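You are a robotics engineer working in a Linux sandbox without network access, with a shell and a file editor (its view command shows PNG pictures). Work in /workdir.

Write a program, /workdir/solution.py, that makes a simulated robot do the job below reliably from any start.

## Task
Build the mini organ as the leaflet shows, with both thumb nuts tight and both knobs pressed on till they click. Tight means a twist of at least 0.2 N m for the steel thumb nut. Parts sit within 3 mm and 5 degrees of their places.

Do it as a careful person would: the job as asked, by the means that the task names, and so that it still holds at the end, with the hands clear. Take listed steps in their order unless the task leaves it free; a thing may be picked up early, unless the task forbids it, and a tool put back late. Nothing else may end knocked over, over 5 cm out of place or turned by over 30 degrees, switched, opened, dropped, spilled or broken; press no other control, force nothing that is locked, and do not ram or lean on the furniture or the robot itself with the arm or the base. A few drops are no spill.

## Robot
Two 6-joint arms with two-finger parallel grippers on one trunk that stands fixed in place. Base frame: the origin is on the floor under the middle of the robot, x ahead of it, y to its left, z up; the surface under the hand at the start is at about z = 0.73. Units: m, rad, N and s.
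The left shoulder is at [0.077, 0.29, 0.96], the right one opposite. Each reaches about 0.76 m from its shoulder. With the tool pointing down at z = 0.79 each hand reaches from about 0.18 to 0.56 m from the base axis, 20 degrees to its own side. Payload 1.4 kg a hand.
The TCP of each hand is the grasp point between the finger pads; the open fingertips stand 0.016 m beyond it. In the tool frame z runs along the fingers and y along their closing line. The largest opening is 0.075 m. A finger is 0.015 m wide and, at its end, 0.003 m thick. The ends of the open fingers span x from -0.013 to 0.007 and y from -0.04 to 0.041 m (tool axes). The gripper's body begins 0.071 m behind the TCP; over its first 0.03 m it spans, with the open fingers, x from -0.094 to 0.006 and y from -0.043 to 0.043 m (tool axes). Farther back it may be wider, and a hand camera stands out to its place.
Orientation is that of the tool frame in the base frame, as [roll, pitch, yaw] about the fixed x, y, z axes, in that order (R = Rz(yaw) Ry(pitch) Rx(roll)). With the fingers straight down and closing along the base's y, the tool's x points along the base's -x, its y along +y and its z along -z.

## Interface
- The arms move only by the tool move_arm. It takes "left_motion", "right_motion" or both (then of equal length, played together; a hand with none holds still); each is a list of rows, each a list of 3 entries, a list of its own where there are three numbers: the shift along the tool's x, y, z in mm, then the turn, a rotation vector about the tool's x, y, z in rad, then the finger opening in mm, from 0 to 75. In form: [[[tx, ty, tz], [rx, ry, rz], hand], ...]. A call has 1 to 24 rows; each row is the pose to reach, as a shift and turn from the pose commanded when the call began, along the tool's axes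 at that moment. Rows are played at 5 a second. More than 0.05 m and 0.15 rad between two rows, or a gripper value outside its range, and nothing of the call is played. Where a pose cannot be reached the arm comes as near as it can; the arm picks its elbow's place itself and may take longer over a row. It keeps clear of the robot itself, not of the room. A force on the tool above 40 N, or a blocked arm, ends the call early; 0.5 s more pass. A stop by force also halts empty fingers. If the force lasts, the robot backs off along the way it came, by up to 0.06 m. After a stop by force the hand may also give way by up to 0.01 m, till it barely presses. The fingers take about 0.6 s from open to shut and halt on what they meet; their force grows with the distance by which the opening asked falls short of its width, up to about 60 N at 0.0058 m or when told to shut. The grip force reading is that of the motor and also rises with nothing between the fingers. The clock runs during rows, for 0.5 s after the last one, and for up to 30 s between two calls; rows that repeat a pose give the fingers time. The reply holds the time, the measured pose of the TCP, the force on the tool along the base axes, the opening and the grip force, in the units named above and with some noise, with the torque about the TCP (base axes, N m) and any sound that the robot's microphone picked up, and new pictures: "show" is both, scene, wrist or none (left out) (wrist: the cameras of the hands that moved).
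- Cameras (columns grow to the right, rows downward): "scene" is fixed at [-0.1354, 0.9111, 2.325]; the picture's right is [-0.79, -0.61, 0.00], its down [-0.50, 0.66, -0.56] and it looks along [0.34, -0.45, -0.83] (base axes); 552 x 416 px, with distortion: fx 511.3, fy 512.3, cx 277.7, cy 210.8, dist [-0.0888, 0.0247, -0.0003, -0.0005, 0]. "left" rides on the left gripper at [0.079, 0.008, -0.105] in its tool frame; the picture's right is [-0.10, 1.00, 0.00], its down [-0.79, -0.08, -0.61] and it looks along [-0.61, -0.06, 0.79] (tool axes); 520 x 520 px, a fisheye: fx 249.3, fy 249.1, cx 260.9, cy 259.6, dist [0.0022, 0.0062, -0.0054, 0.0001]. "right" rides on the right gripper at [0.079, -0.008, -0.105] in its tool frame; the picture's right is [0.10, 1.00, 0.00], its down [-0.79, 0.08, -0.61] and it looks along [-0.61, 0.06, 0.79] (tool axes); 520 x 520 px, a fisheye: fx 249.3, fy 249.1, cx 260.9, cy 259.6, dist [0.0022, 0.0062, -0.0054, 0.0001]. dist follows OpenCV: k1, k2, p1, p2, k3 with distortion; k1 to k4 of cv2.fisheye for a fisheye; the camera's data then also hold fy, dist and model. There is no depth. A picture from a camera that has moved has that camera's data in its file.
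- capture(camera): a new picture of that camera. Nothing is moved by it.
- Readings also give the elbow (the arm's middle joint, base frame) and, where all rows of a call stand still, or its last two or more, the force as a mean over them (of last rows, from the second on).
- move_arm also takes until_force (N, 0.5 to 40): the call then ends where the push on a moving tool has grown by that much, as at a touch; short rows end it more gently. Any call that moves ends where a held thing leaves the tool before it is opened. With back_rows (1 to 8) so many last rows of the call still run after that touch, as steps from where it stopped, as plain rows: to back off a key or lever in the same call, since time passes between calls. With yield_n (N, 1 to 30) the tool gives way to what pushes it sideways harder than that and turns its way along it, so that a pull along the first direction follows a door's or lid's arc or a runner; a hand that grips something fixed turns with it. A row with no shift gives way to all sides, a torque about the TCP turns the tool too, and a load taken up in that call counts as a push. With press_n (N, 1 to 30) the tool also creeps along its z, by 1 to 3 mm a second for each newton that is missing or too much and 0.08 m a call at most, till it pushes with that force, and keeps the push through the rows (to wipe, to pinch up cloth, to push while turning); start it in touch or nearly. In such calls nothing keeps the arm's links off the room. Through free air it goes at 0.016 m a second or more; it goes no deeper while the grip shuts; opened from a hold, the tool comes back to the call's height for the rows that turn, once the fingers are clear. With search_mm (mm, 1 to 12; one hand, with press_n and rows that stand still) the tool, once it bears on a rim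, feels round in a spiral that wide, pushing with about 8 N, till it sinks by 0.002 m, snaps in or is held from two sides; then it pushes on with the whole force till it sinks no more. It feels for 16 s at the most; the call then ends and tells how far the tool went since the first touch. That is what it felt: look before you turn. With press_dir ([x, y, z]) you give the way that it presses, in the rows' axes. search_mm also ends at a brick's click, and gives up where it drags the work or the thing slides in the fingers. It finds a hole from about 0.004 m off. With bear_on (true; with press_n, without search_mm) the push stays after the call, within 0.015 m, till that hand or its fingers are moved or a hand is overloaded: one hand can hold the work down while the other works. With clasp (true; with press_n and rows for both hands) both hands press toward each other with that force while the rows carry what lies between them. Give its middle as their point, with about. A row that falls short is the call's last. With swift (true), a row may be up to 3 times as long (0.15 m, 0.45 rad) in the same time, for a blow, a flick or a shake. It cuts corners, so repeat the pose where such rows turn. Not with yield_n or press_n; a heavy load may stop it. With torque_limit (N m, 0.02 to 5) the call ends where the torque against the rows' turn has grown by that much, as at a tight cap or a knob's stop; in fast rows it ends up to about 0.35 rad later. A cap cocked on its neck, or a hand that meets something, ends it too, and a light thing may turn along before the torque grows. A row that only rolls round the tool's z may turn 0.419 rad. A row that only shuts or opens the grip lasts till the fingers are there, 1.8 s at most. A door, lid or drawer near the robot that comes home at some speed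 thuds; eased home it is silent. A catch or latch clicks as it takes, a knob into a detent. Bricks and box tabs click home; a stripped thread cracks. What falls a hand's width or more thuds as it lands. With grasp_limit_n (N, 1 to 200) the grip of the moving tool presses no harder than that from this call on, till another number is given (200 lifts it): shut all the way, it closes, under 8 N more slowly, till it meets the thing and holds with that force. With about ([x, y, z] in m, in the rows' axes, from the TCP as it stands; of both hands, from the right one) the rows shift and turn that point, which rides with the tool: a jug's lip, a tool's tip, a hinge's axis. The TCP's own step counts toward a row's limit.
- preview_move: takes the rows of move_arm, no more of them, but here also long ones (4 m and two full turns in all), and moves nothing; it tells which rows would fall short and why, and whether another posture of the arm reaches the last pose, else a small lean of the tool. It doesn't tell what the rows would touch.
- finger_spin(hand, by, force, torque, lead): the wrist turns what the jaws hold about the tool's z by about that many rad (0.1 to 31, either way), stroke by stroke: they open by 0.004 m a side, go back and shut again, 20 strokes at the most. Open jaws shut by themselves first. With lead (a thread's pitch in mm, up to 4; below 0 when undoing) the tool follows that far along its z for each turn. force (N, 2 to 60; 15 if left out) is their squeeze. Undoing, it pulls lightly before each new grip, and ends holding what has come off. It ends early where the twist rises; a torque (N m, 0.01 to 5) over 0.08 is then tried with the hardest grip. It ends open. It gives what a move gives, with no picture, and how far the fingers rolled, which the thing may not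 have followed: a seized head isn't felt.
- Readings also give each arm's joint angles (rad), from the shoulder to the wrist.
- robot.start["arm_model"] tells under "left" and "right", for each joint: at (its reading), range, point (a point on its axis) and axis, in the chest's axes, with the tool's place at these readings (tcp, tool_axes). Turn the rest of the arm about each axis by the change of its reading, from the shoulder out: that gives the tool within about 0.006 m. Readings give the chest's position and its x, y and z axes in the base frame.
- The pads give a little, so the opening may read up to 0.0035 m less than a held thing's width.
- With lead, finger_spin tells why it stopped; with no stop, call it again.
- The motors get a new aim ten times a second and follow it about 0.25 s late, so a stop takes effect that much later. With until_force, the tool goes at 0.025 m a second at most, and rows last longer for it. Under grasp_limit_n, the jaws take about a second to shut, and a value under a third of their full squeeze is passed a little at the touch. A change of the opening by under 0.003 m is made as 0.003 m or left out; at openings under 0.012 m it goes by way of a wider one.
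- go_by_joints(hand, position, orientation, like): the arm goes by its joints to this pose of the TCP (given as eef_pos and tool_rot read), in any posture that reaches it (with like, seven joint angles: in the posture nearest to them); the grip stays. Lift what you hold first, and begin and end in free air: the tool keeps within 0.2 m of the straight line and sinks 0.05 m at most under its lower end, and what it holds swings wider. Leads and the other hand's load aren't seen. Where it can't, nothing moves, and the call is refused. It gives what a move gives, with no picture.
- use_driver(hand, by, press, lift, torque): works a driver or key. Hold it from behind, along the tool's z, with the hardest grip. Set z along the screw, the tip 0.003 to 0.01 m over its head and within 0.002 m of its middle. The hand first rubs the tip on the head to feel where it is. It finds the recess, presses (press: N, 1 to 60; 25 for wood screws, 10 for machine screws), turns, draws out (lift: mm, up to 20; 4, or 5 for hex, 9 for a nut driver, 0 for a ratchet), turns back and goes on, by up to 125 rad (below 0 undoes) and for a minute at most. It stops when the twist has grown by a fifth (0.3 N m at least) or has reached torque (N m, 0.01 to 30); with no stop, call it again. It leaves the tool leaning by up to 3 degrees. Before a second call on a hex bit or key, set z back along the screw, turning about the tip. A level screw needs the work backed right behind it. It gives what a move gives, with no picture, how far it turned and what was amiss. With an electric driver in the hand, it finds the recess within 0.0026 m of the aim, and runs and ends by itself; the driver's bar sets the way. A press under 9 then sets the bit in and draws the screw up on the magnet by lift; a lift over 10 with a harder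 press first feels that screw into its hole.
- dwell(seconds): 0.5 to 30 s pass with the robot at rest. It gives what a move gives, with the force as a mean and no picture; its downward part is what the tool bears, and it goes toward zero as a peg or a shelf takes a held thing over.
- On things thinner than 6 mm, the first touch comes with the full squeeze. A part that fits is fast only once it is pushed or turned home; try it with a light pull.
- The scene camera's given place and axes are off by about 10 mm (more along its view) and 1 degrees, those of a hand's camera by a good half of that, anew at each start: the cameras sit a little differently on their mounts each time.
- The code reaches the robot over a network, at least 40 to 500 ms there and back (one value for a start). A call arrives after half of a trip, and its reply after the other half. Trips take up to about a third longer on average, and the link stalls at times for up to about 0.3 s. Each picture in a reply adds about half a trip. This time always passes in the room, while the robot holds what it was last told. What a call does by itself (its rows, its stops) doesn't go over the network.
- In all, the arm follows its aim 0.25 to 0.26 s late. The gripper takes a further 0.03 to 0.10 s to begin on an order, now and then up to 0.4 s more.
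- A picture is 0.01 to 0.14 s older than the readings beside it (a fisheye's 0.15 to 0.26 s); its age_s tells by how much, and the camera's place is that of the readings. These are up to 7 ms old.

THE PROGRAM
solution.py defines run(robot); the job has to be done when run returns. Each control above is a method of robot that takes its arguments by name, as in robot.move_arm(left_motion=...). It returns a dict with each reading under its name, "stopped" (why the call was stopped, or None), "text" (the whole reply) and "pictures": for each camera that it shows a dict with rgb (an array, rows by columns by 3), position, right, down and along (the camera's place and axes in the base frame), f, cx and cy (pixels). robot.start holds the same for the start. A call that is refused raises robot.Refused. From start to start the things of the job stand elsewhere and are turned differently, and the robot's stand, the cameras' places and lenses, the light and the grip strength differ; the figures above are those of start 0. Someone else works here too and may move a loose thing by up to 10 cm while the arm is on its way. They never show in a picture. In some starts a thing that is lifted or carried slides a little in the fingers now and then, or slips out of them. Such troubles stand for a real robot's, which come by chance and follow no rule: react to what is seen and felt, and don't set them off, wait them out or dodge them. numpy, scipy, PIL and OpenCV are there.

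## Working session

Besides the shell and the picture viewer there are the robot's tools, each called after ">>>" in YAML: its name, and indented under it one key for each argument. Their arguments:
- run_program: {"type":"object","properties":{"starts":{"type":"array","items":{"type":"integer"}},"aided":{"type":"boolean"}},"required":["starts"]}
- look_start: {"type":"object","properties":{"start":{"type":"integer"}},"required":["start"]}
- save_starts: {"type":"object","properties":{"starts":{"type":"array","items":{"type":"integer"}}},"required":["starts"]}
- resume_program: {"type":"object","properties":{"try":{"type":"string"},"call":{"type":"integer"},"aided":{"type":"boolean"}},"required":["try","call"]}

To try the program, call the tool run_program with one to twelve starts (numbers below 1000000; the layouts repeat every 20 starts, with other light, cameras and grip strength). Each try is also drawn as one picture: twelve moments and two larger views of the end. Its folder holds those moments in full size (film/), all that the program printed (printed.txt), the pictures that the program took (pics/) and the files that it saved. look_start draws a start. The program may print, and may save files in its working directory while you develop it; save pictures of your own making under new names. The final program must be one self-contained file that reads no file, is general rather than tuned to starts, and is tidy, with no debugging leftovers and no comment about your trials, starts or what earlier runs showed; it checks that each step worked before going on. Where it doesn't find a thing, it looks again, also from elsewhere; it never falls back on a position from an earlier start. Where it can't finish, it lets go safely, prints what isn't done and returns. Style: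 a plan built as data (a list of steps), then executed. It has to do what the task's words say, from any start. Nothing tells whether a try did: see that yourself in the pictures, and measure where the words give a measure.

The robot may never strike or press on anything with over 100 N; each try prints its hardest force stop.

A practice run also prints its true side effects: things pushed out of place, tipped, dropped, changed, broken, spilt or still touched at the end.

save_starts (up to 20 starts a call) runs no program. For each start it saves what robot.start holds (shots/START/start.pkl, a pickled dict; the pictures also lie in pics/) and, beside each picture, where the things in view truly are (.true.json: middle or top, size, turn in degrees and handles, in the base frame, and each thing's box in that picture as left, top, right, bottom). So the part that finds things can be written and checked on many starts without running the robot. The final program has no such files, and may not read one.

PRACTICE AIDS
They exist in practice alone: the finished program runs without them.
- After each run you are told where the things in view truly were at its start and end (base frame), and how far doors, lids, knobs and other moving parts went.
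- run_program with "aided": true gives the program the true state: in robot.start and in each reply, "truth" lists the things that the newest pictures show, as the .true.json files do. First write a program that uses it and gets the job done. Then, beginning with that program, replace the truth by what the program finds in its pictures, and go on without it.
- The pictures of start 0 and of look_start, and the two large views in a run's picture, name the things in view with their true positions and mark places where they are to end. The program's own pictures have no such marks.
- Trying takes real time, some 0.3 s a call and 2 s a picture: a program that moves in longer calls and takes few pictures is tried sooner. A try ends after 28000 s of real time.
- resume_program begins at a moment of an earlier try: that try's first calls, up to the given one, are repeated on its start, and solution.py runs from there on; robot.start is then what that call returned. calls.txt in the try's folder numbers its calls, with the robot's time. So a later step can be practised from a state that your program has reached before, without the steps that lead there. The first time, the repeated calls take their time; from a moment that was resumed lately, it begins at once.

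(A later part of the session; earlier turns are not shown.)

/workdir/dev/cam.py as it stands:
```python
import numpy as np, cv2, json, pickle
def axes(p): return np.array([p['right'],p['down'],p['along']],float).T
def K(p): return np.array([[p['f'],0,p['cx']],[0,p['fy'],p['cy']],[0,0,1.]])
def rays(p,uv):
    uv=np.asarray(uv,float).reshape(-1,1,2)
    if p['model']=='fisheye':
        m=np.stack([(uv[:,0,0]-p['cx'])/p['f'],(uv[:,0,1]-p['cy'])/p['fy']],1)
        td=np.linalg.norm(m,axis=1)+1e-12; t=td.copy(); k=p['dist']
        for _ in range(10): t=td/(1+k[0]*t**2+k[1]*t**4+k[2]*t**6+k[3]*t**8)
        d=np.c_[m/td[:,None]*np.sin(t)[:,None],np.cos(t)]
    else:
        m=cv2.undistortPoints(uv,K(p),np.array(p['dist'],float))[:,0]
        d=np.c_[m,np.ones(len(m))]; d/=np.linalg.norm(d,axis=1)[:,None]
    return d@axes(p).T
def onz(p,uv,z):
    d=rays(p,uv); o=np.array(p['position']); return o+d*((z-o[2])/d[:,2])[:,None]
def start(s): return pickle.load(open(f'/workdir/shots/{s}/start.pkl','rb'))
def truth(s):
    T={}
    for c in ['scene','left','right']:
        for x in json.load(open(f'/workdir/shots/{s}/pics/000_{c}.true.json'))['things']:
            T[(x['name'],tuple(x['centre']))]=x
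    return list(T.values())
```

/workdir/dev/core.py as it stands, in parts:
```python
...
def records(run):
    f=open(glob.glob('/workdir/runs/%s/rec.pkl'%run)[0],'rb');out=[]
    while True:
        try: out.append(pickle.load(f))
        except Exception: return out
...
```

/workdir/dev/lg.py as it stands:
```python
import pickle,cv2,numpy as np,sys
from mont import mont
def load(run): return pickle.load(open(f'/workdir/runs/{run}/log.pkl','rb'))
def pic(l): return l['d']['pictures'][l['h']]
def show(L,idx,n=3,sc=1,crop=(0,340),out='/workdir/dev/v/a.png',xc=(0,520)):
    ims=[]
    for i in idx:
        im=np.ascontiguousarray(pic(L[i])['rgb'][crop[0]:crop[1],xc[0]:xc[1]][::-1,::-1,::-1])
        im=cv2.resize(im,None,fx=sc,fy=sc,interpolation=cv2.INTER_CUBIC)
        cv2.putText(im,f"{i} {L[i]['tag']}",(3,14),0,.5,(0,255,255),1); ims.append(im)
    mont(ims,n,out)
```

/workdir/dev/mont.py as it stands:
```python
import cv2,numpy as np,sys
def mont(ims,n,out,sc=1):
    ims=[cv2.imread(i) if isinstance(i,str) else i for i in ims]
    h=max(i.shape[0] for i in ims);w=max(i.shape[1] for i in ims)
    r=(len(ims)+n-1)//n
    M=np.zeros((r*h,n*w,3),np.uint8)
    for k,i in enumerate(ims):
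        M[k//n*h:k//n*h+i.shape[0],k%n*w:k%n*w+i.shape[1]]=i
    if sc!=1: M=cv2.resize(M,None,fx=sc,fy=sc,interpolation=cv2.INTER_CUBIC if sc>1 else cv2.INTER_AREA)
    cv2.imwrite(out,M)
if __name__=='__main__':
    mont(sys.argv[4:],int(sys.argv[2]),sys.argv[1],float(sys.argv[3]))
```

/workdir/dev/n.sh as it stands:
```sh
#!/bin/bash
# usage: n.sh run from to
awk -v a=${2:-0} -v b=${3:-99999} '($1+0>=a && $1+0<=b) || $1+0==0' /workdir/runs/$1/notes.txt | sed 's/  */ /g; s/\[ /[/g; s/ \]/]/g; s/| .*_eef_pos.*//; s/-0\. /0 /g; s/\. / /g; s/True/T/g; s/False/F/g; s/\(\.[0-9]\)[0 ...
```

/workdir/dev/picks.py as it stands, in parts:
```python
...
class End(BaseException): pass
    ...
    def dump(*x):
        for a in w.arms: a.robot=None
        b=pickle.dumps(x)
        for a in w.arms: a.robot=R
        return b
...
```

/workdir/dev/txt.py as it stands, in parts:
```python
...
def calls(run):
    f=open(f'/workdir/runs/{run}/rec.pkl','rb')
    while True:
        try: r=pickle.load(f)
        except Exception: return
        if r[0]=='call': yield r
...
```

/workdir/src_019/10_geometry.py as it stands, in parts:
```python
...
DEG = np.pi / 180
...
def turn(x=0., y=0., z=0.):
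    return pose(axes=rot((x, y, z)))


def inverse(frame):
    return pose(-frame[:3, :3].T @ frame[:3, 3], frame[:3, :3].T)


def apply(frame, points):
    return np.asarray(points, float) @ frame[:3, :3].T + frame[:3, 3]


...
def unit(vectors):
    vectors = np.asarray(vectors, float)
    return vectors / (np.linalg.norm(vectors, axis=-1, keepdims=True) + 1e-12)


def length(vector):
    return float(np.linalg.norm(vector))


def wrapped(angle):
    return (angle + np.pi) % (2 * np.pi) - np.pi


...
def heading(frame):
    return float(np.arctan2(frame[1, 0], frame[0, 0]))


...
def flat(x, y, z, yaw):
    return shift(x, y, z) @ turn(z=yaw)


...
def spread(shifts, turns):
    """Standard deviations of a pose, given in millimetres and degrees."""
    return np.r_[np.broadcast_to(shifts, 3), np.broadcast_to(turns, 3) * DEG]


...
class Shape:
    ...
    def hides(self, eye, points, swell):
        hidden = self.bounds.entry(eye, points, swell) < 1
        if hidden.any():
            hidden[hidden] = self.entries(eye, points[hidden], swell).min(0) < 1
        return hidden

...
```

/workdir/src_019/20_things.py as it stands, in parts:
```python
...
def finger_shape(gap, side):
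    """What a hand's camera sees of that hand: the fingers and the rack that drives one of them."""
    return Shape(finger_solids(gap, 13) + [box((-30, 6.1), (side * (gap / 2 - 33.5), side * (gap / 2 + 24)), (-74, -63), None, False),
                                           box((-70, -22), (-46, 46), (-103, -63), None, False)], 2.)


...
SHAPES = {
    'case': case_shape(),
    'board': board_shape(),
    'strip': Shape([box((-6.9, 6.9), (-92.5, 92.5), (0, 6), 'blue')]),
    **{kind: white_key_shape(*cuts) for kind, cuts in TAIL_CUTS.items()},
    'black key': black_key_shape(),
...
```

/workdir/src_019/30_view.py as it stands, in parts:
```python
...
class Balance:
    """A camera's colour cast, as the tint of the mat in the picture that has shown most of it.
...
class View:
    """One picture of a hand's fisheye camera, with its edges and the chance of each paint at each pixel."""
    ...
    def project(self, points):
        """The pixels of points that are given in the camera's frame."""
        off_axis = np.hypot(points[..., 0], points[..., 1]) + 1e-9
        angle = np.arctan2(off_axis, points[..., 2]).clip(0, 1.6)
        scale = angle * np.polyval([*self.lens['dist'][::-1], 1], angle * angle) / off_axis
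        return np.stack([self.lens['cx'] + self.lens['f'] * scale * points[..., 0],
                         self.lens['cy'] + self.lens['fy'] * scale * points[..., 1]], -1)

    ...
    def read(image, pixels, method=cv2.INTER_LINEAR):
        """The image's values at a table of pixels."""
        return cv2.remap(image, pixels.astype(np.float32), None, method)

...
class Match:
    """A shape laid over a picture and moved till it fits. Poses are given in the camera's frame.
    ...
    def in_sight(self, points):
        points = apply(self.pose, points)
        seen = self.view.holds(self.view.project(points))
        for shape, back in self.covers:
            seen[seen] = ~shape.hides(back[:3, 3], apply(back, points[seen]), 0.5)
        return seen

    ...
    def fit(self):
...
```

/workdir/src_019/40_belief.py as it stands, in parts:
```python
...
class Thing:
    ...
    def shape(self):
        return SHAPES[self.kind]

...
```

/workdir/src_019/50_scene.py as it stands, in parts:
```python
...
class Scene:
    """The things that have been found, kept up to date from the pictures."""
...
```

View /workdir/dev/v/a.png

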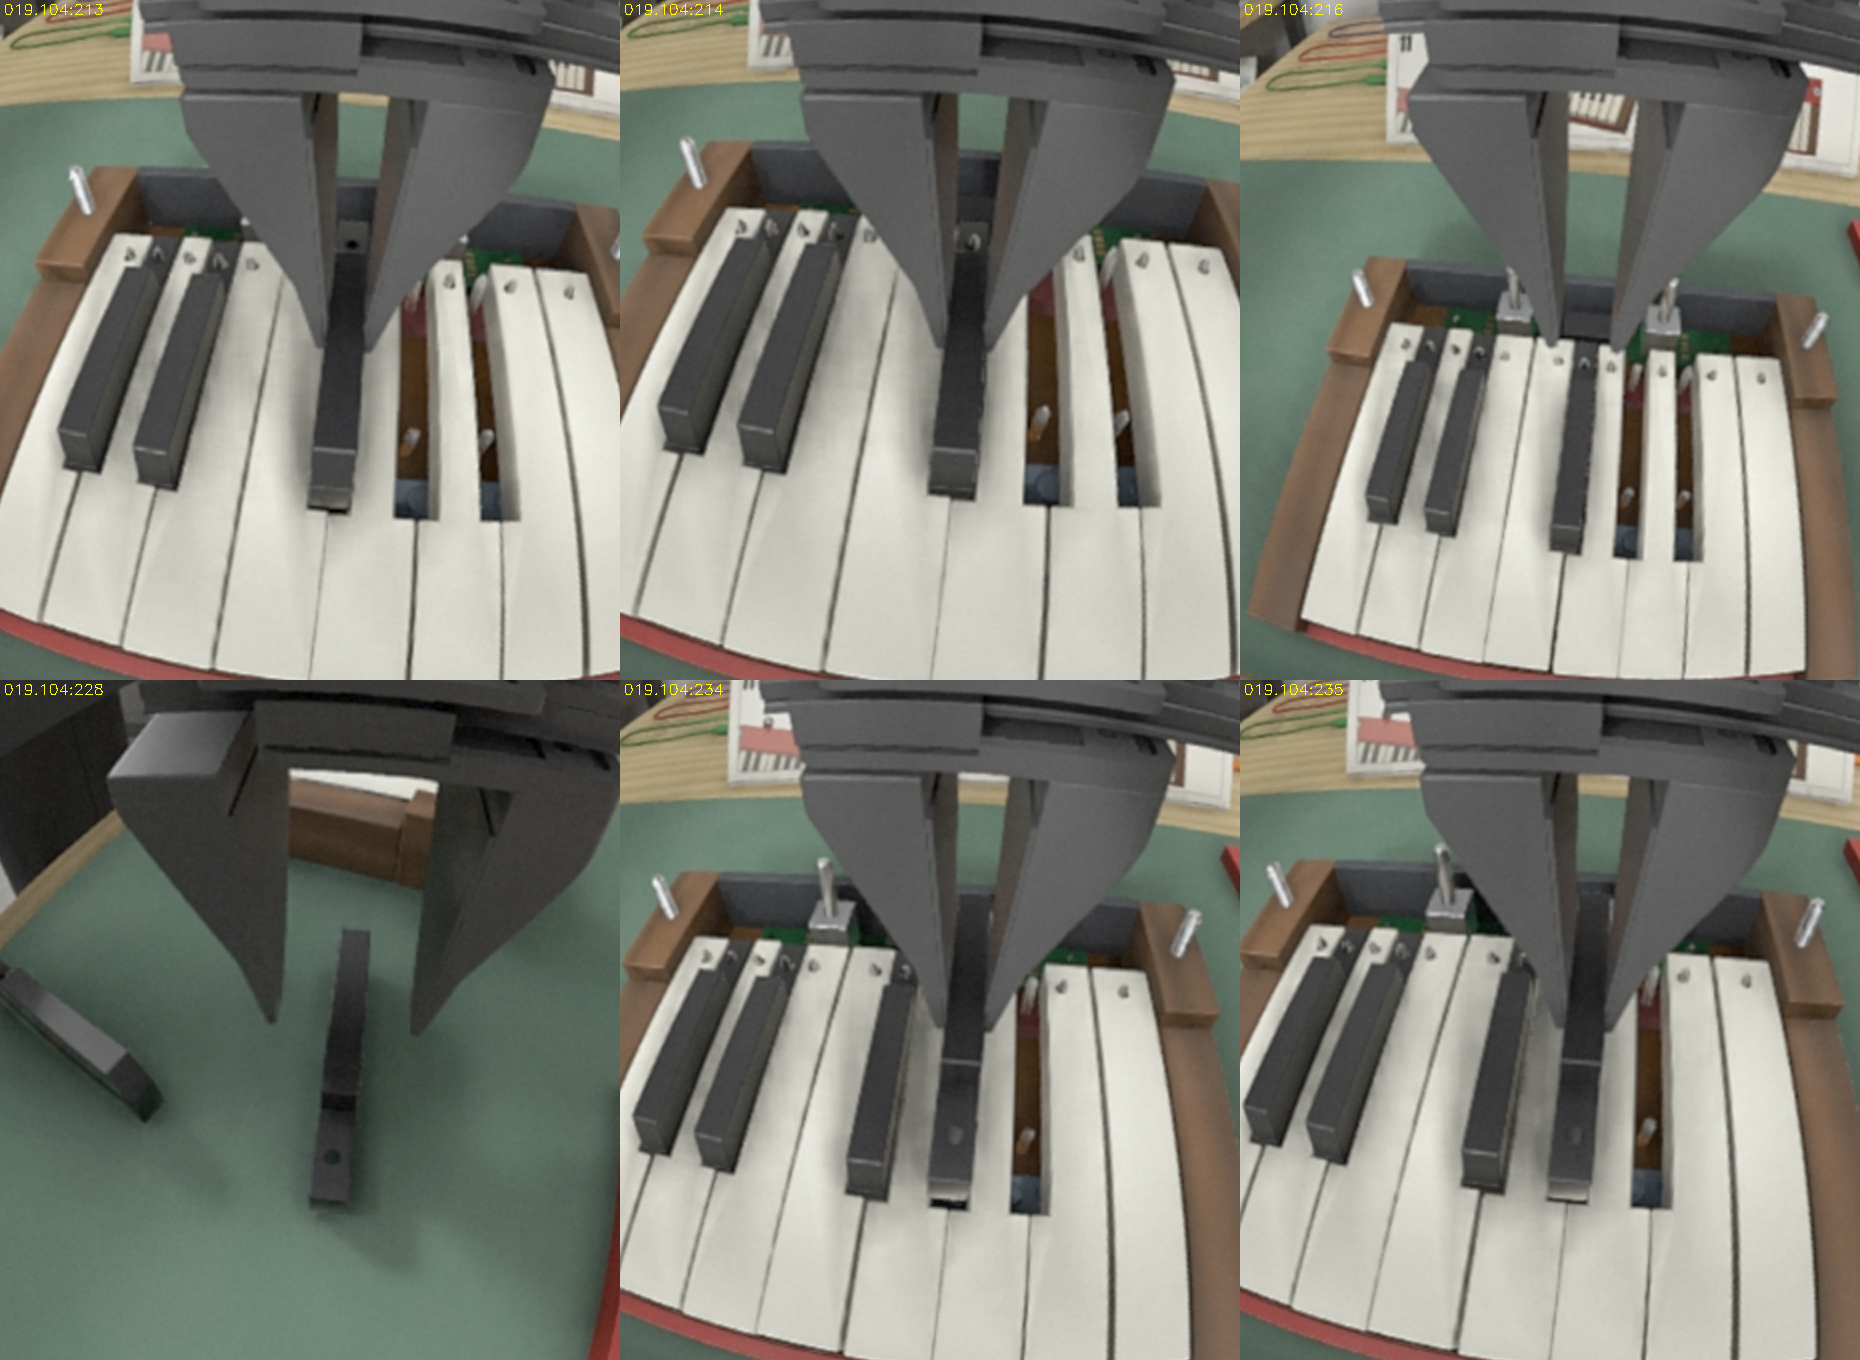

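```bash
cd /workdir/dev; cat core.py; ls ../runs | sed 's/_start.*//' | sort | uniq -c; df -h /workdir | tail -1
```

```text
import os
os.environ.setdefault('OPENBLAS_NUM_THREADS','1')
import glob,time,sys,pickle
for _f in sorted(glob.glob('/workdir/'+os.environ.get('SRC','src')+'/[0-9]*.py')): exec(compile(open(_f).read(),_f,'exec'))
from lg import load,pic,show
from mont import mont
import cam
np.set_printoptions(precision=2,suppress=True,linewidth=200)
def draw(picture,matches,sc=2,crop=(0,360),xc=(0,520),label='',gamma=.75):
    im=cv2.resize(np.ascontiguousarray((255*(picture['rgb'][...,::-1]/255.)**gamma).astype(np.uint8)),None,fx=sc,fy=sc,interpolation=cv2.INTER_CUBIC)
    for m in matches:
        if not len(m.index): continue
        uv=m.search_lines()[0]; hits=getattr(m,'hits',np.zeros(len(uv)))
        for q,hh in zip(uv,hits):
            cv2.circle(im,tuple(np.round(((q+.5)*sc-.5)*8).astype(int)),7,(0,255,0) if hh>.5 else (255,0,255),-1,cv2.LINE_AA,3)
    im=np.ascontiguousarray(im[int(crop[0]*sc):int(crop[1]*sc),int(xc[0]*sc):int(xc[1]*sc)][::-1,::-1]); cv2.putText(im,label,(3,14),0,.5,(0,255,255),1)
    return im
PC=dict(mat=(60,110,60),table=(120,190,220),brown=(30,60,110),orange=(0,140,255),felt=(160,60,200),red=(0,0,255),green=(0,255,0),blue=(255,120,0),white=(255,255,255),steel=(255,255,0),black=(90,0,90))
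def classes(v,crop=(0,360)):
    im=sum(v.chances[k][...,None]*np.array(c) for k,c in PC.items()).clip(0,255).astype(np.uint8)
    return np.ascontiguousarray(im[crop[0]:crop[1]][::-1,::-1])
def records(run):
    f=open(glob.glob('/workdir/runs/%s/rec.pkl'%run)[0],'rb');out=[]
    while True:
        try: out.append(pickle.load(f))
        except Exception: return out
def undo(d): return dict(d,pictures={k:dict(v,rgb=cv2.imdecode(v['rgb'],1)) for k,v in d['pictures'].items()})
class Replay:
    class Refused(Exception): pass
    def __init__(s,run,n=0):
        s.calls=[r for r in records(run) if r[0]=='call'];s.start=undo(s.calls[0][4]);s.n=n
    def __getattr__(s,name):
        def call(**kw):
            s.n+=1;return undo(s.calls[s.n][4])
        return call
def note(*a): print(*a)
def topmap(sc,s=None,k=2.):
    im=np.full((int(620/k),int(1150/k),3),255,np.uint8);o=sc.case.pose[:3,3] if sc.case else np.array([400,0,0])
    P=lambda p:np.round(np.c_[(575-p[:,1]+o[1])/k,(320-p[:,0]+o[0])/k]).astype(np.int32)
    cv2.polylines(im,[P(apply(sc.mat.frame,[(a*sc.mat.half[0],b*sc.mat.half[1],0) for a,b in((1,1),(1,-1),(-1,-1),(-1,1))]))],True,(0,120,0))
    for t in sc.things:
        for so in t.shape.solids:
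            col={'white':(180,180,180),'hole':(0,0,255),None:(100,100,100),'grey':(255,255,0),'ribbed':(255,255,0),'black':(0,0,0)}.get(so.paint) or PC[so.paint]
            cv2.fillConvexPoly(im,cv2.convexHull(P(apply(t.pose,so.corners))),col)
        if lean(t.pose)>.06: cv2.putText(im,'%d'%(lean(t.pose)/DEG),tuple(P(t.pose[None,:3,3])[0].tolist()),0,.4,(255,0,255))
    for c in (aligned_truth(sc,s) if s is not None else []): cv2.circle(im,tuple(P(c['f'][None,:3,3])[0].tolist()),3,(255,0,0),1)
    cv2.putText(im,str(s),(4,14),0,.5,(0,0,0));return im
def aligned_truth(sc,s):
    T=cam.truth(s%20)
    for t in T: t['f']=flat(*np.array(t['centre'])*1000,(t['yaw']+90)*DEG)
    c=[t for t in T if 'case' in t['name']][0];A=flat(*sc.case.pose[:2,3],769,heading(sc.case.pose))@inverse(c['f'])
    for t in T: t['f']=A@t['f']
    return T
      1 002
      1 003
      1 004
      3 005
      1 006
      1 007
     12 008
      4 009
      4 010
     11 011
     12 012
     12 013
      2 014
      6 015
     12 016
     12 017
      1 018
     12 019
/dev/vda        252G   20G   63G  24% /
```

```bash
cd /workdir; cat src/10_geometry.py | sed -n 75,208p; cat src/40_belief.py | sed -n 60,215p
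```

```text
def lean(frame):
    return float(np.arccos(np.clip(frame[2, 2], -1, 1)))


def flat(x, y, z, yaw):
    return shift(x, y, z) @ turn(z=yaw)


def pointing(yaw, pitch):
    """The tool's axes with its fingers down, leaning forward by the pitch, and its camera looking along the yaw."""
    return turn(z=yaw) @ turn(y=np.pi - pitch)


def carrier(frame):
    """The 6 x 6 matrix that takes a small shift and turn from the frame's axes to the outer ones."""
    axes = frame[:3, :3]
    return np.block([[axes, np.cross(frame[:3, 3], axes.T).T], [np.zeros((3, 3)), axes]])


def spread(shifts, turns):
    """Standard deviations of a pose, given in millimetres and degrees."""
    return np.r_[np.broadcast_to(shifts, 3), np.broadcast_to(turns, 3) * DEG]


# ---------------------------------------------------------------- shapes

class Solid:
    """A convex piece of a thing: its planes, and its edges with the normals on both sides."""

    def __init__(self, corners, paint, traced=True):
        self.corners = np.array(corners, float)
        self.paint, self.traced = paint, traced
        hull = ConvexHull(self.corners)
        self.planes = np.unique(np.round(hull.equations, 5), axis=0)
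        self.edges = []
        for i, others in enumerate(hull.neighbors):
            for j in others[others > i]:
                first, second = hull.equations[i, :3], hull.equations[j, :3]
                if first @ second < 0.9999:
                    ends = sorted(set(hull.simplices[i]) & set(hull.simplices[j]))
                    self.edges.append((*self.corners[ends], first, second))

    def moved(self, frame):
        return Solid(apply(frame, self.corners), self.paint, self.traced)

    def distance(self, points):
        """How far the points lie outside, at least; below zero inside."""
        return (self.planes[:, :3] @ points.T + self.planes[:, 3:]).max(0)

    def entry(self, eye, points, swell):
        """The share of the way from the eye to each point at which the swollen solid is met."""
        at_eye = self.planes[:, :3] @ eye + self.planes[:, 3] - swell
        rate = self.planes[:, :3] @ (points - eye).T + 1e-12
        share = -at_eye[:, None] / rate
        enter = np.where(rate < 0, share, 0).max(0)
        leave = np.where(rate > 0, share, np.inf).min(0)
        return np.where(enter < leave, enter, np.inf)

    def edge_samples(self, spacing):
        """Rows of a point on an edge, the edge's direction and the two normals."""
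        start, end, first, second = np.array(self.edges).transpose(1, 0, 2)
        counts = np.round(np.linalg.norm(end - start, axis=1) / spacing).clip(1).astype(int)
        edge = np.repeat(np.arange(len(counts)), counts)
        share = np.concatenate([(np.arange(count) + 0.5) / count for count in counts])[:, None]
        return np.c_[start[edge] + share * (end - start)[edge], unit(end - start)[edge], first[edge], second[edge]]


def box(xs, ys, zs, paint, traced=True):
    return Solid(list(itertools.product(xs, ys, zs)), paint, traced)


def post(x, y, rings, paint, sides=20, traced=True):
    """An upright round solid, given by rings of (height, radius)."""
    angles = np.arange(sides) * 2 * np.pi / sides
    wider = 1 + (np.pi / sides) ** 2 / 3
    return Solid([(x + wider * r * np.cos(a), y + wider * r * np.sin(a), z)
                  for z, r in rings for a in angles], paint, traced)


def hole(x, y, z, radius):
    """The mouth of a hole in a top face or, at height zero, in the underside."""
    outward = 1 if z else -1
    return post(x, y, [(z - 0.4 * outward, radius), (z + 0.01 * outward, radius)], 'hole', 8)


class Shape:
    """A thing made of convex solids, with sample points along its edges."""

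    def __init__(self, solids, spacing=3.):
        self.solids = solids
        self.corners = np.vstack([solid.corners for solid in solids])
        self.low, self.high = self.corners.min(0), self.corners.max(0)
        self.middle, self.radius = (self.low + self.high) / 2, length(self.high - self.low) / 2
        self.bounds = box(*zip(self.low, self.high), None)
        self.paints = np.array([solid.paint for solid in solids] + ['air'], object)
        samples = [self.creases(solid, solid.edge_samples(spacing)) for solid in solids]
        self.owner = np.repeat(np.arange(len(solids)), [len(rows) for rows in samples])
        self.points, self.along, self.first, self.second = np.split(np.vstack(samples), 4, axis=1)
        self.traced = np.array([solid.traced for solid in solids])[self.owner]
        self.sharp = (self.first * self.second).sum(1) < 0.75

    def creases(self, solid, rows):
        """The rows without those where another solid of the same paint carries a face on beyond the edge."""
        for other in self.solids:
            if other is not solid and other.paint == solid.paint:
                for side in (0.2, -0.2):
                    rows = rows[other.distance(rows[:, :3] + side * unit(rows[:, 6:9] - rows[:, 9:])) > 0]
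        return rows

    def distance(self, points):
        return np.min([solid.distance(points) for solid in self.solids], axis=0)

    def entries(self, eye, points, swell=0.):
        return np.array([solid.entry(eye, points, swell) for solid in self.solids])

    def hides(self, eye, points, swell):
        hidden = self.bounds.entry(eye, points, swell) < 1
        if hidden.any():
            hidden[hidden] = self.entries(eye, points[hidden], swell).min(0) < 1
        return hidden

    def paints_seen(self, eye, points):
        """The paint that each line of sight meets first, or 'air'."""
        entries = self.entries(eye, points)
        return self.paints[np.where(np.isfinite(entries.min(0)), entries.argmin(0), -1)]

    def edges_seen(self, eye):
        """The numbers of the samples that show from the eye."""
        sight = eye - self.points
        one, two = (sight * self.first).sum(1) > 0, (sight * self.second).sum(1) > 0
        index = np.flatnonzero(self.traced & ((one != two) | (one & two & self.sharp)))
        return index[~self.hides(eye, self.points[index], -0.1)]


    def __init__(self):
        self.doubt, self.members = np.zeros((0, 0)), []

    def enrol(self, member, deviations):
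        member.slot = slice(len(self.doubt), len(self.doubt) + len(deviations))
        self.doubt = block_diag(self.doubt, np.diag(deviations ** 2))
        self.members.append(member)

    def dismiss(self, member):
        size = member.slot.stop - member.slot.start
        self.doubt = np.delete(np.delete(self.doubt, member.slot, 0), member.slot, 1)
        for later in self.members[self.members.index(member) + 1:]:
            later.slot = slice(later.slot.start - size, later.slot.stop - size)
        self.members.remove(member)

    def loosen(self, member, deviations, kept=1.):
        """Adds doubt to a member, and keeps only a share of what was known about it."""
        self.doubt[:, member.slot] *= kept
        self.doubt.T[:, member.slot] *= kept
        self.doubt[member.slot, member.slot] += np.diag(deviations ** 2)

    def widened(self, member, columns):
        matrix = np.zeros((6, len(self.doubt)))
        matrix[:, member.slot] = columns
        return matrix

    def learn(self, link, match, noise):
        """Takes in a match; the link tells how its pose depends on all the errors."""
        doubt = link @ self.doubt @ link.T + noise
        firmness = np.linalg.inv(doubt)
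        left = np.linalg.inv(firmness + match.information)
        gain = self.doubt @ link.T @ firmness
        self.update(gain @ left @ (match.firmness + match.information) @ match.step, gain @ (doubt - left) @ gain.T)

    def observe(self, link, surplus, deviations):
        """Takes in that some linked figures are greater than believed by a surplus."""
        gain = self.doubt @ link.T @ np.linalg.inv(link @ self.doubt @ link.T + np.diag(deviations ** 2))
        self.update(gain @ surplus, gain @ link @ self.doubt)

    def update(self, steps, relief):
        self.doubt = (self.doubt - relief + (self.doubt - relief).T) / 2
        for member in self.members:
            member.correct(steps[member.slot])


class Thing:
    """A thing of the job. Its pose is kept in the frame of what carries it: a hand, the case or nothing."""

    def __init__(self, belief, kind, frame, deviations):
        self.belief, self.kind, self.local, self.parent = belief, kind, frame, None
        self.best_view, self.failed_grasps, self.seen_from = 0., [], []
        belief.enrol(self, deviations)

    @property
    def part(self):
        return PART_OF[self.kind]

    @property
    def shape(self):
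        return SHAPES[self.kind]

    @property
    def sure(self):
        """Whether it has been seen from places well apart, which a mere likeness in the background would not be."""
        return length(np.ptp(self.seen_from, axis=0)) > 55

    @property
    def pose(self):
        return self.parent.pose @ self.local if self.parent else self.local

    def correct(self, step):
        self.local = nudged(self.local, step * (1, 1, 1, 1, 1, self.kind not in STANDING_ROUND))

    def sway(self):
        """How its pose in the room depends on all the errors."""
        return self.belief.widened(self, carrier(self.pose)) + (self.parent.sway() if self.parent else 0)

    def pass_to(self, parent, local, deviations):
        self.parent, self.local = parent, local
        self.belief.loosen(self, deviations, 0.)


class Hand:
    """Where a hand and its camera truly are: the readings, corrected by what the pictures have taught."""

    BASE, ZERO, SAG, GEAR, LASH, PLAY, FLANGE, MOUNT = (slice(6 * n, 6 * n + 6) for n in range(8))
    ERRORS = np.r_[spread((20, 2, 2), (0.1, 0.8, 0.35)), np.array([0.3, 0.6, 0.5, 2.6, 1.4, 2.1]) * DEG,
                   np.array([0.01, 0.3, 1.1, 0.9, 0.5, 0.2]) * DEG, np.full(6, 0.002), np.full(6, 0.1 * DEG),
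                   np.full(6, 0.1 * DEG), spread((0.7, 0.7, 2), 0.4), spread((3.5, 3.5, 6.5), 0.5)]

    def __init__(self, belief, start, name):
        self.belief, self.name, self.side = belief, name, 1 if name == 'left' else -1
        self.chain, self.balance, self.finger_views = Chain(start, name), Balance(), 0
        self.errors = np.zeros(len(self.ERRORS))
        belief.enrol(self, self.ERRORS)
        self.joints, self.slack = self.chain.home, np.zeros(6)
        self.take_readings(start)
        belief.observe((carrier(inverse(self.pose)) @ self.sway())[:3], np.zeros(3), np.array([2., 4., 4.]))
        picture = start['pictures'][name]
        axes = Rotation.from_matrix(np.array([picture['right'], picture['down'], picture['along']]).T).as_matrix()
        self.given_mount = inverse(self.reading) @ pose(np.array(picture['position']) * 1000, axes)

    def take_readings(self, reply):
        axes = Rotation.from_euler('xyz', reply[self.name + '_tool_rot']).as_matrix()
        self.reading = pose(np.array(reply[self.name + '_eef_pos']) * 1000, axes)
        self.gap = reply[self.name + '_finger_gap'] * 1000
        joints = np.array(reply[self.name + '_joint angles'])[Chain.USED]
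        self.slack = (self.slack + (joints - self.joints) / (0.15 * DEG)).clip(-1, 1)
        kept = np.ones(len(self.errors))
        kept[self.PLAY] = np.exp(-length(joints - self.joints) / 0.3 - 0.05)
        self.errors *= kept
        self.belief.loosen(self, self.ERRORS * np.sqrt(1 - kept ** 2), kept)
        self.joints = joints
        self.correct(0)

    def bending(self, joints):
        """What each kind of joint error adds to the joint angles, for each unit of it."""
        tool, points, axes = self.chain.forward(joints)
        masses = np.vstack([points[2:4], apply(tool, (-44, 0, -110))])
        weights = np.array([[1, 1, 1], [0.4, 0.3, 0.5], [0, 0.4, 0.7], [0, 0, 2], [0, 0, 2], [0, 0, 2]])
        load = (np.cross(axes[:, None], masses - points[:, None])[..., 2] * weights).sum(1) / 300
        return np.array([np.ones(6), load, joints - self.chain.home, self.slack, np.ones(6)])

    def joint_errors(self, joints):
        return (self.bending(joints) * self.errors[self.ZERO.start:self.PLAY.stop].reshape(-1, 6)).sum(0)

    def corrected(self, reading, joints):
        """The true pose of the tool for a reading."""
        bent = self.chain.forward(joints + self.joint_errors(joints))[0] @ inverse(self.chain.forward(joints)[0])
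        return nudged(nudged(np.eye(4), self.errors[self.BASE]) @ bent @ reading, self.errors[self.FLANGE])

    def correct(self, step):
        self.errors += step
        self.pose = self.corrected(self.reading, self.joints)

    @property
    def mount(self):
        return nudged(self.given_mount, self.errors[self.MOUNT])

    @property
    def camera(self):
        return self.pose @ self.mount

    def sway(self):
        """How the tool's pose in the room depends on all the errors."""
        _, points, axes = self.chain.forward(self.joints)
        twists = np.c_[np.cross(points, axes), axes].T
        columns = [np.eye(6), *(twists * row for row in self.bending(self.joints)), carrier(self.pose), np.zeros((6, 6))]
        return self.belief.widened(self, np.hstack(columns))

    def camera_sway(self):
        columns = np.zeros((6, len(self.errors)))
        columns[:, self.MOUNT] = carrier(self.camera)
        return self.sway() + self.belief.widened(self, columns)
```

```bash
cd /workdir/dev; cat > bk.py <<'E'
"""dataset of views of unmoved black keys with their true direction"""
from core import *
out=[]
for path in sorted(glob.glob('/workdir/runs/01[3679]_start*')):
    run=os.path.basename(path);s=int(run.split('start')[1])
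    R=records(run);calls={r[1]:r for r in R if r[0]=='call'}
    T=cam.truth(s%20);c=[t for t in T if 'case' in t['name']][0];A=None;n=0
    for t in T: t['f']=flat(*np.array(t['centre'])*1000,(t['yaw']+90)*DEG)
    for r in R:
        if r[0]!='look': continue
        _,num,name,ms,d=r
        case=[p for k,p,_ in d['things'] if k=='case']
        if case and num<=14: A=flat(*case[0][:2,3],769,heading(case[0]))@inverse(c['f'])
        keys=[]
        for m in ms:
            if m['kind']=='black key' and not m['parent'] and m['ok'] and m['sc'][4]>.8 and length(m['pose'][:3,3])<300:
                P=d['camera']@m['pose']
                for j,t in enumerate(T):
                    f=A@t['f']
                    if 'black' in t['name'] and length((f-P)[:2,3])<10 and abs(wrapped(2*(heading(f)-heading(P))))<10*DEG:
                        keys.append((j,m['pose'],abs(wrapped(heading(f)-heading(P)))<1))
        if keys and name in calls[num][4]['pictures']:
            out.append(dict(run=run,num=num,name=name,pic=calls[num][4]['pictures'][name],d=d,keys=keys));n+=len(keys)
    print(run,n,sum(not k[2] for o in out if o['run']==run for k in o['keys']),flush=True)
pickle.dump(out,open('/tmp/bk.pkl','wb'))
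E
python bk.py | tr '\n' ';'
```

```text
013_start42 107 0;013_start43 70 0;013_start46 91 0;013_start48 58 0;013_start49 115 0;013_start50 92 0;013_start52 22 0;013_start54 72 0;013_start56 70 0;013_start57 94 0;013_start58 100 0;013_start59 74 0;016_start60 48 0;016_start61 114 0;016_start64 71 0;016_start65 133 3;016_start67 97 0;016_start68 81 7;016_start70 95 0;016_start71 114 0;016_start73 99 0;016_start75 120 0;016_start78 70 0;016_start79 65 0;017_start81 110 0;017_start82 99 0;017_start83 74 0;017_start86 2 0;017_start87 115 0;017_start88 68 0;017_start89 96 0;017_start91 67 0;017_start92 151 0;017_start93 104 0;017_start95 104 0;017_start98 134 0;019_start100 46 0;019_start101 103 0;019_start102 97 0;019_start103 78 0;019_start104 109 3;019_start106 95 0;019_start107 87 0;019_start112 76 1;019_start115 102 0;019_start116 75 0;019_start117 106 0;019_start118 99 0;
```

```bash
cd /workdir/dev; cat > bk2.py <<'E'
from core import *
D=pickle.load(open('/tmp/bk.pkl','rb'));part=int(sys.argv[1]);out=[];bal={}
runs=sorted({o['run'] for o in D})[part::2]
def holefeat(m,rgb):
    solid=m.shape.solids[-1];middle=solid.corners.mean(0);sight=unit(m.eye-middle)
    if not(abs(sight[2])>.2 and m.in_sight([middle])[0] and not m.shape.hides(m.eye,(middle+3*sight)[None],0)[0]): return [0,0,0,0]
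    pts=np.vstack([middle,middle+1.8*(solid.corners-middle)])
    g=np.log(m.view.read(rgb,m.view.project(apply(m.pose,pts))[None])[0]+8)
    return [1,*(g[0]-np.median(g[1:],axis=0))]
for o in D:
    if o['run'] not in runs: continue
    p=dict(o['pic'],rgb=cv2.imdecode(o['pic']['rgb'],1));d=o['d'];side=1 if o['name']=='left' else -1
    v=View(p,bal.setdefault((o['run'],side),Balance()),d['camera']);rgb=cv2.GaussianBlur(p['rgb'].astype(np.float32),(0,0),.6)
    for j,P,right in o['keys']:
        back=inverse(d['camera'])
        covers=[(finger_shape(round(d['gap']),side),back@d['tool'])]+[(SHAPES[k],back@q) for k,q,_ in d['things'] if length((back@q-P)[:3,3])>8]
        P=P if right else P@turn(z=np.pi)
        ms=[Match(v,SHAPES['black key'],P@turn(z=a),np.diag(Scene.FLAT**2+spread(.5,.3)**2),covers).fit() for a in (0,np.pi)]
        if all(m.visible for m in ms):
            out.append(dict(run=o['run'],num=o['num'],j=j,right=right,detail=ms[0].detail,eye=ms[0].eye,poses=[m.pose for m in ms],f=np.array([[m.edges,m.paint,m.clear,m.holes,m.score,*holefeat(m,rgb)] for m in ms])))
pickle.dump(out,open('/tmp/bk2_%d.pkl'%part,'wb'))
E
time (python bk2.py 0 & python bk2.py 1; wait)
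cat > bk3.py <<'E'
import pickle,numpy as np
np.set_printoptions(precision=2,suppress=True,linewidth=200)
D=sum((pickle.load(open('/tmp/bk2_%d.pkl'%i,'rb')) for i in (0,1)),[])
F=np.array([o['f'] for o in D]);det=np.array([o['detail'] for o in D])*1000;dF=F[:,0]-F[:,1]
for lo,hi in ((0,3),(3,3.5),(3.5,4),(4,4.5),(4.5,5),(5,9)):
    k=(det>lo)&(det<=hi);print(lo,hi,k.sum(),'wrong',(dF[k,4]<0).sum(),'edges wrong',(dF[k,0]<0).sum(),'mean',dF[k,:5].mean(0),'sd',dF[k,:5].std(0))
for o,d in zip(D,dF):
    if d[4]<0.02 and o['detail']>.0037: print(o['run'],o['num'],o['j'],'%.1f'%(o['detail']*1000),o['eye'].round(),d[:5],o['f'][0,5:],o['f'][1,5:])
E
python bk3.py
```

```text
0 3 807 wrong 1 edges wrong 4 mean [0.29 0.09 0.07 0.64 0.47] sd [0.09 0.05 0.05 0.32 0.11]
3 3.5 945 wrong 3 edges wrong 3 mean [0.3  0.08 0.06 0.69 0.47] sd [0.11 0.05 0.04 0.31 0.12]
3.5 4 1086 wrong 8 edges wrong 9 mean [0.28 0.04 0.05 0.77 0.44] sd [0.14 0.05 0.04 0.29 0.16]
4 4.5 792 wrong 6 edges wrong 18 mean [0.24 0.04 0.03 0.77 0.38] sd [0.16 0.05 0.04 0.31 0.18]
4.5 5 271 wrong 1 edges wrong 2 mean [0.33 0.05 0.03 0.74 0.48] sd [0.18 0.04 0.05 0.31 0.2 ]
5 9 368 wrong 3 edges wrong 8 mean [0.24 0.04 0.03 0.73 0.38] sd [0.16 0.04 0.04 0.35 0.19]
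016_start64 221 10 5.1 [ 88.   6. 163.] [-0.03 -0.03  0.03 -0.12 -0.04] [1.   0.08 0.05 0.06] [ 1.    0.   -0.   -0.02]
016_start78 32 13 3.9 [ 83.  -4. 197.] [-0.17 -0.17  0.05  0.   -0.23] [1.   0.11 0.11 0.12] [1.   0.03 0.02 0.02]
017_start81 212 10 3.8 [-58.  30. 254.] [-0.06  0.04 -0.   -0.04 -0.05] [1.   0.03 0.01 0.03] [ 1.   -0.01  0.    0.02]
017_start81 240 10 4.2 [-52.  -8. 229.] [-0.07  0.05 -0.01 -0.1  -0.07] [1.   0.03 0.02 0.03] [ 1.    0.   -0.01 -0.01]
017_start81 261 11 4.2 [-50.  -9. 230.] [-0.02  0.05  0.   -0.1  -0.01] [ 1.    0.01 -0.03 -0.01] [ 1.   -0.01 -0.01 -0.02]
017_start92 79 11 3.7 [-60.  20. 257.] [-0.02  0.02 -0.04 -0.11 -0.04] [ 1.    0.04 -0.01  0.02] [ 1.    0.    0.01 -0.  ]
017_start92 132 11 3.7 [-61.  19. 255.] [-0.05  0.   -0.03 -0.01 -0.06] [1.   0.03 0.   0.01] [1.   0.01 0.03 0.04]
019_start107 52 9 5.1 [ 56.  11. 184.] [-0.07  0.12  0.03  0.    0.  ] [ 1.    0.06 -0.    0.06] [1.   0.03 0.02 0.03]
019_start117 233 12 5.3 [ 96.   5. 141.] [-0.04 -0.06  0.   -0.15 -0.09] [1.   0.02 0.   0.03] [ 1.   -0.02 -0.01  0.  ]
013_start54 202 11 4.3 [-62.  50. 156.] [-0.06 -0.03  0.05  0.11 -0.03] [ 1.   -0.01  0.    0.02] [1.   0.05 0.03 0.05]
013_start54 215 11 5.6 [-67.  -5. 157.] [-0.03  0.12 -0.01 -0.08  0.  ] [ 1.    0.02 -0.02 -0.02] [ 1.    0.    0.   -0.03]
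013_start54 264 13 5.8 [ 38.   5. 165.] [ 0.02 -0.04  0.02  0.    0.01] [ 1.   -1.52 -1.45 -1.46] [ 1.   -0.19 -0.14 -0.1 ]
013_start57 38 9 4.1 [ 99.  -3. 210.] [-0.04 -0.04  0.02 -0.06 -0.06] [1.   0.13 0.11 0.12] [1.   0.01 0.   0.  ]
016_start65 167 10 4.3 [-59.  -5. 222.] [-0.12 -0.   -0.05 -0.09 -0.15] [ 1.    0.01 -0.01  0.  ] [ 1.    0.01 -0.04 -0.01]
016_start65 176 9 4.7 [ 61.  13. 200.] [-0.05  0.02 -0.05 -0.75 -0.18] [ 1.   -0.01 -0.05 -0.03] [ 1.   -0.11 -0.12 -0.11]
016_start71 292 11 4.2 [ 89.  32. 208.] [-0.05  0.03 -0.04 -1.   -0.21] [1.   0.16 0.14 0.16] [ 1.   -0.23 -0.25 -0.24]
019_start118 116 10 5.5 [-59.  20. 166.] [-0.13  0.06 -0.02  0.06 -0.11] [1.   0.02 0.   0.01] [1.   0.03 0.02 0.01]
real	3m16.709s
user	6m24.691s
sys	0m1.956s
```

```bash
cd /workdir/dev; cat >> bk3.py <<'E'
print()
for run in ('019_start104','016_start68','016_start65','019_start112'):
    js={o['j'] for o in D if o['run']==run and not o['right']}
    for o,d in zip(D,dF):
        if o['run']==run and o['j'] in js and (not o['right'] or run=='019_start104'): print(o['run'],o['num'],o['j'],o['right'],'%.1f'%(o['detail']*1000),o['eye'].round(),o['f'][0,:5],o['f'][1,:5],o['f'][0,6:])
E
python bk3.py | sed -n '/^$/,$p'; W=150 ./n.sh 019_start104 0 232 | grep -iE "black" | head -40
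```

```text
019_start104 11 9 True 3.9 [ 10. -69. 244.] [0.87 0.66 0.85 1.   1.78] [0.35 0.69 0.82 0.07 1.11] [-0.77 -0.65 -0.75]
019_start104 12 9 True 3.6 [-48. -96. 243.] [0.9  0.69 0.82 1.   1.81] [0.64 0.67 0.73 0.08 1.35] [-0.92 -0.88 -0.91]
019_start104 28 9 True 4.4 [-48.   0. 218.] [0.83 0.78 0.82 1.   1.78] [0.76 0.8  0.82 0.17 1.59] [-0.49 -0.34 -0.45]
019_start104 29 9 True 5.8 [-47.   1. 163.] [0.87 0.77 0.82 1.   1.82] [0.71 0.77 0.81 0.   1.5 ] [-0.52 -0.33 -0.43]
019_start104 29 9 False 5.8 [-47.   1. 163.] [0.87 0.77 0.82 1.   1.82] [0.73 0.77 0.81 0.   1.52] [-0.52 -0.33 -0.42]
019_start104 31 9 False 4.4 [-52.   0. 219.] [0.83 0.81 0.81 1.   1.79] [0.77 0.81 0.81 0.16 1.61] [-0.56 -0.41 -0.55]
019_start104 32 9 False 5.8 [-49.   1. 162.] [0.7  0.77 0.79 1.   1.63] [0.76 0.74 0.78 0.01 1.52] [-0.53 -0.34 -0.46]
016_start68 14 13 False 4.0 [ 28. -15. 244.] [0.62 0.9  0.59 1.   1.51] [0.6  0.88 0.6  0.03 1.35] [-0.75 -0.6  -0.71]
016_start68 22 13 False 4.2 [-133.   38.  145.] [0.7  0.72 0.78 0.5  1.52] [0.37 0.69 0.74 0.   1.09] [0. 0. 0.]
016_start68 24 13 False 4.1 [-148.   31.  101.] [0.74 0.71 0.8  0.5  1.57] [0.55 0.62 0.74 0.3  1.27] [0. 0. 0.]
016_start68 255 13 False 2.8 [-105.  187.  198.] [0.87 0.81 0.85 1.   1.85] [0.61 0.7  0.74 0.05 1.34] [-0.38 -0.38 -0.37]
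016_start68 262 13 False 2.5 [-144.  203.  147.] [0.89 0.77 0.83 1.   1.84] [0.53 0.66 0.74 0.26 1.27] [-0.32 -0.31 -0.33]
016_start68 274 13 False 4.3 [-86. -11. 203.] [0.71 0.9  0.63 1.   1.63] [0.6  0.86 0.66 0.06 1.37] [-0.64 -0.59 -0.63]
016_start68 275 13 False 5.4 [-87. -11. 147.] [0.68 0.87 0.67 1.   1.59] [0.49 0.81 0.68 0.29 1.28] [-1.05 -0.97 -0.98]
016_start65 167 10 False 4.3 [-59.  -5. 222.] [0.68 0.8  0.76 0.09 1.48] [0.8  0.8  0.81 0.18 1.63] [ 0.01 -0.01  0.  ]
016_start65 169 10 False 4.3 [-52.  -6. 223.] [0.71 0.85 0.75 1.   1.66] [0.61 0.84 0.75 0.09 1.42] [-0.61 -0.44 -0.51]
016_start65 170 10 False 5.5 [-53.  -6. 169.] [0.75 0.85 0.77 1.   1.71] [0.63 0.82 0.76 0.11 1.43] [-0.5  -0.3  -0.41]
019_start112 11 11 False 3.7 [ 22.  65. 257.] [0.62 0.74 0.64 1.   1.46] [0.44 0.75 0.68 0.2  1.19] [-0.26 -0.17 -0.23]
 3 10 things + ['C/F key', 'C/F key', 'D/G/A key', 'D/G/A key', 'strip', 'board', 'black key'] - []
 11 50 things + ['black key'] - []
 12 56 things + ['black key', 'black key', 'black key', 'knob'] - []
 26 104 PLAN ('black key', [257.0, -170.0], 'right', 'cost 2.5', [0.0, 0.0, 18.0], 'pitch -10', [312.0, -200.0])
 28 113 pick black key T moved [0 0.1 0 0 0 -0.1] miss [1.6 0.5 -0.6]
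 29 116 things + ['black key'] - ['black key']
 29 116 pick black key F moved [0 0.1 0.1 0.1 -0.1 -0.] miss [-0.2 0.1 -0.6]
 29 116 PICK FAILED black key
 30 119 PLAN ('black key', [257.0, -170.0], 'right', 'cost 2.5', [0.0, 0.0, 18.0], 'pitch -10', [312.0, -200.0])
 31 122 pick black key T moved [-0.1 -0.1 -0.1 0 -0.1 -0.1] miss [-0.2 -1.1 -0.3]
 32 124 pick black key T moved [-0.1 -0.1 -0.4 -0.1 -0.1 -0.1] miss [-0.2 -0.5 -1.7]
176 507 STEP put black key 1 on its pins
176 507 PLAN ('black key', [300.0, -430.0], 'right', 'cost 0.1', [0.0, 0.0, 18.0], 'pitch 5', F)
179 523 pick black key T moved [0 0.1 0 -0.1 0 -0.] miss [-0.5 0.6 0.8]
180 526 pick black key T moved [0 0.1 -0.1 -0.2 0 0.] miss [1.2 -1 -0.4]
186 544 RUB black key [-0.2 0.9 20 -0.2 0.9 20.]
191 557 SEATED black key T [-0.2 0.2 0.4 -0.5 -0.5 0.2]
191 557 STEP put black key 2 on its pins
191 557 PLAN ('black key', [289.0, -302.0], 'right', 'cost 0.1', [0.0, 0.0, 18.0], 'pitch 5', F)
192 565 pick black key T moved [0 0 0 0 0 -0.] miss [-2 -0.4 -1.6]
193 568 pick black key T moved [0 0 0 0 0 -0.] miss [-0.9 -0.7 0.4]
200 585 RUB black key [-0.1 0.2 15.9 -0.1 -0.2 15.9]
205 598 SEATED black key T [0.2 0.1 -0.2 0.2 0.4 -0.]
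205 598 STEP put black key 3 on its pins
205 598 PLAN ('black key', [289.0, -350.0], 'right', 'cost 0.1', [0.0, 0.0, 18.0], 'pitch 5', F)
206 607 pick black key T moved [0.1 0 0 0 0 -0.] miss [-1.2 0.7 -1.]
207 610 pick black key T moved [0.1 0 0 0.1 0 -0.] miss [-0.9 0.4 -0.4]
216 630 SEATED black key T [0 0.2 1.1 -0.2 -0.6 -0.4]
216 630 STEP put black key 4 on its pins
216 630 PLAN ('black key', [312.0, -200.0], 'right', 'cost 2.2', [0.0, 0.0, 18.0], 'pitch 5', [384.0, -224.0])
217 642 pick black key T moved [0 0 0 0 0 0.] miss [-0.4 1.1 1.1]
218 644 pick black key T moved [0 0 0 0 0 -0.] miss [0 0.5 -0.5]
225 660 PLAN ('black key', [384.0, -223.0], 'right', 'cost 0.0', [0.0, 0.0, 18.0], 'pitch 5', F)
227 673 pick black key T moved [0.2 0 0.1 0.1 0 0.1] miss [0.9 0 -0.8]
228 676 pick black key T moved [0.1 0 0 0.1 -0.1 0.] miss [-1 0.7 -0.4]
```

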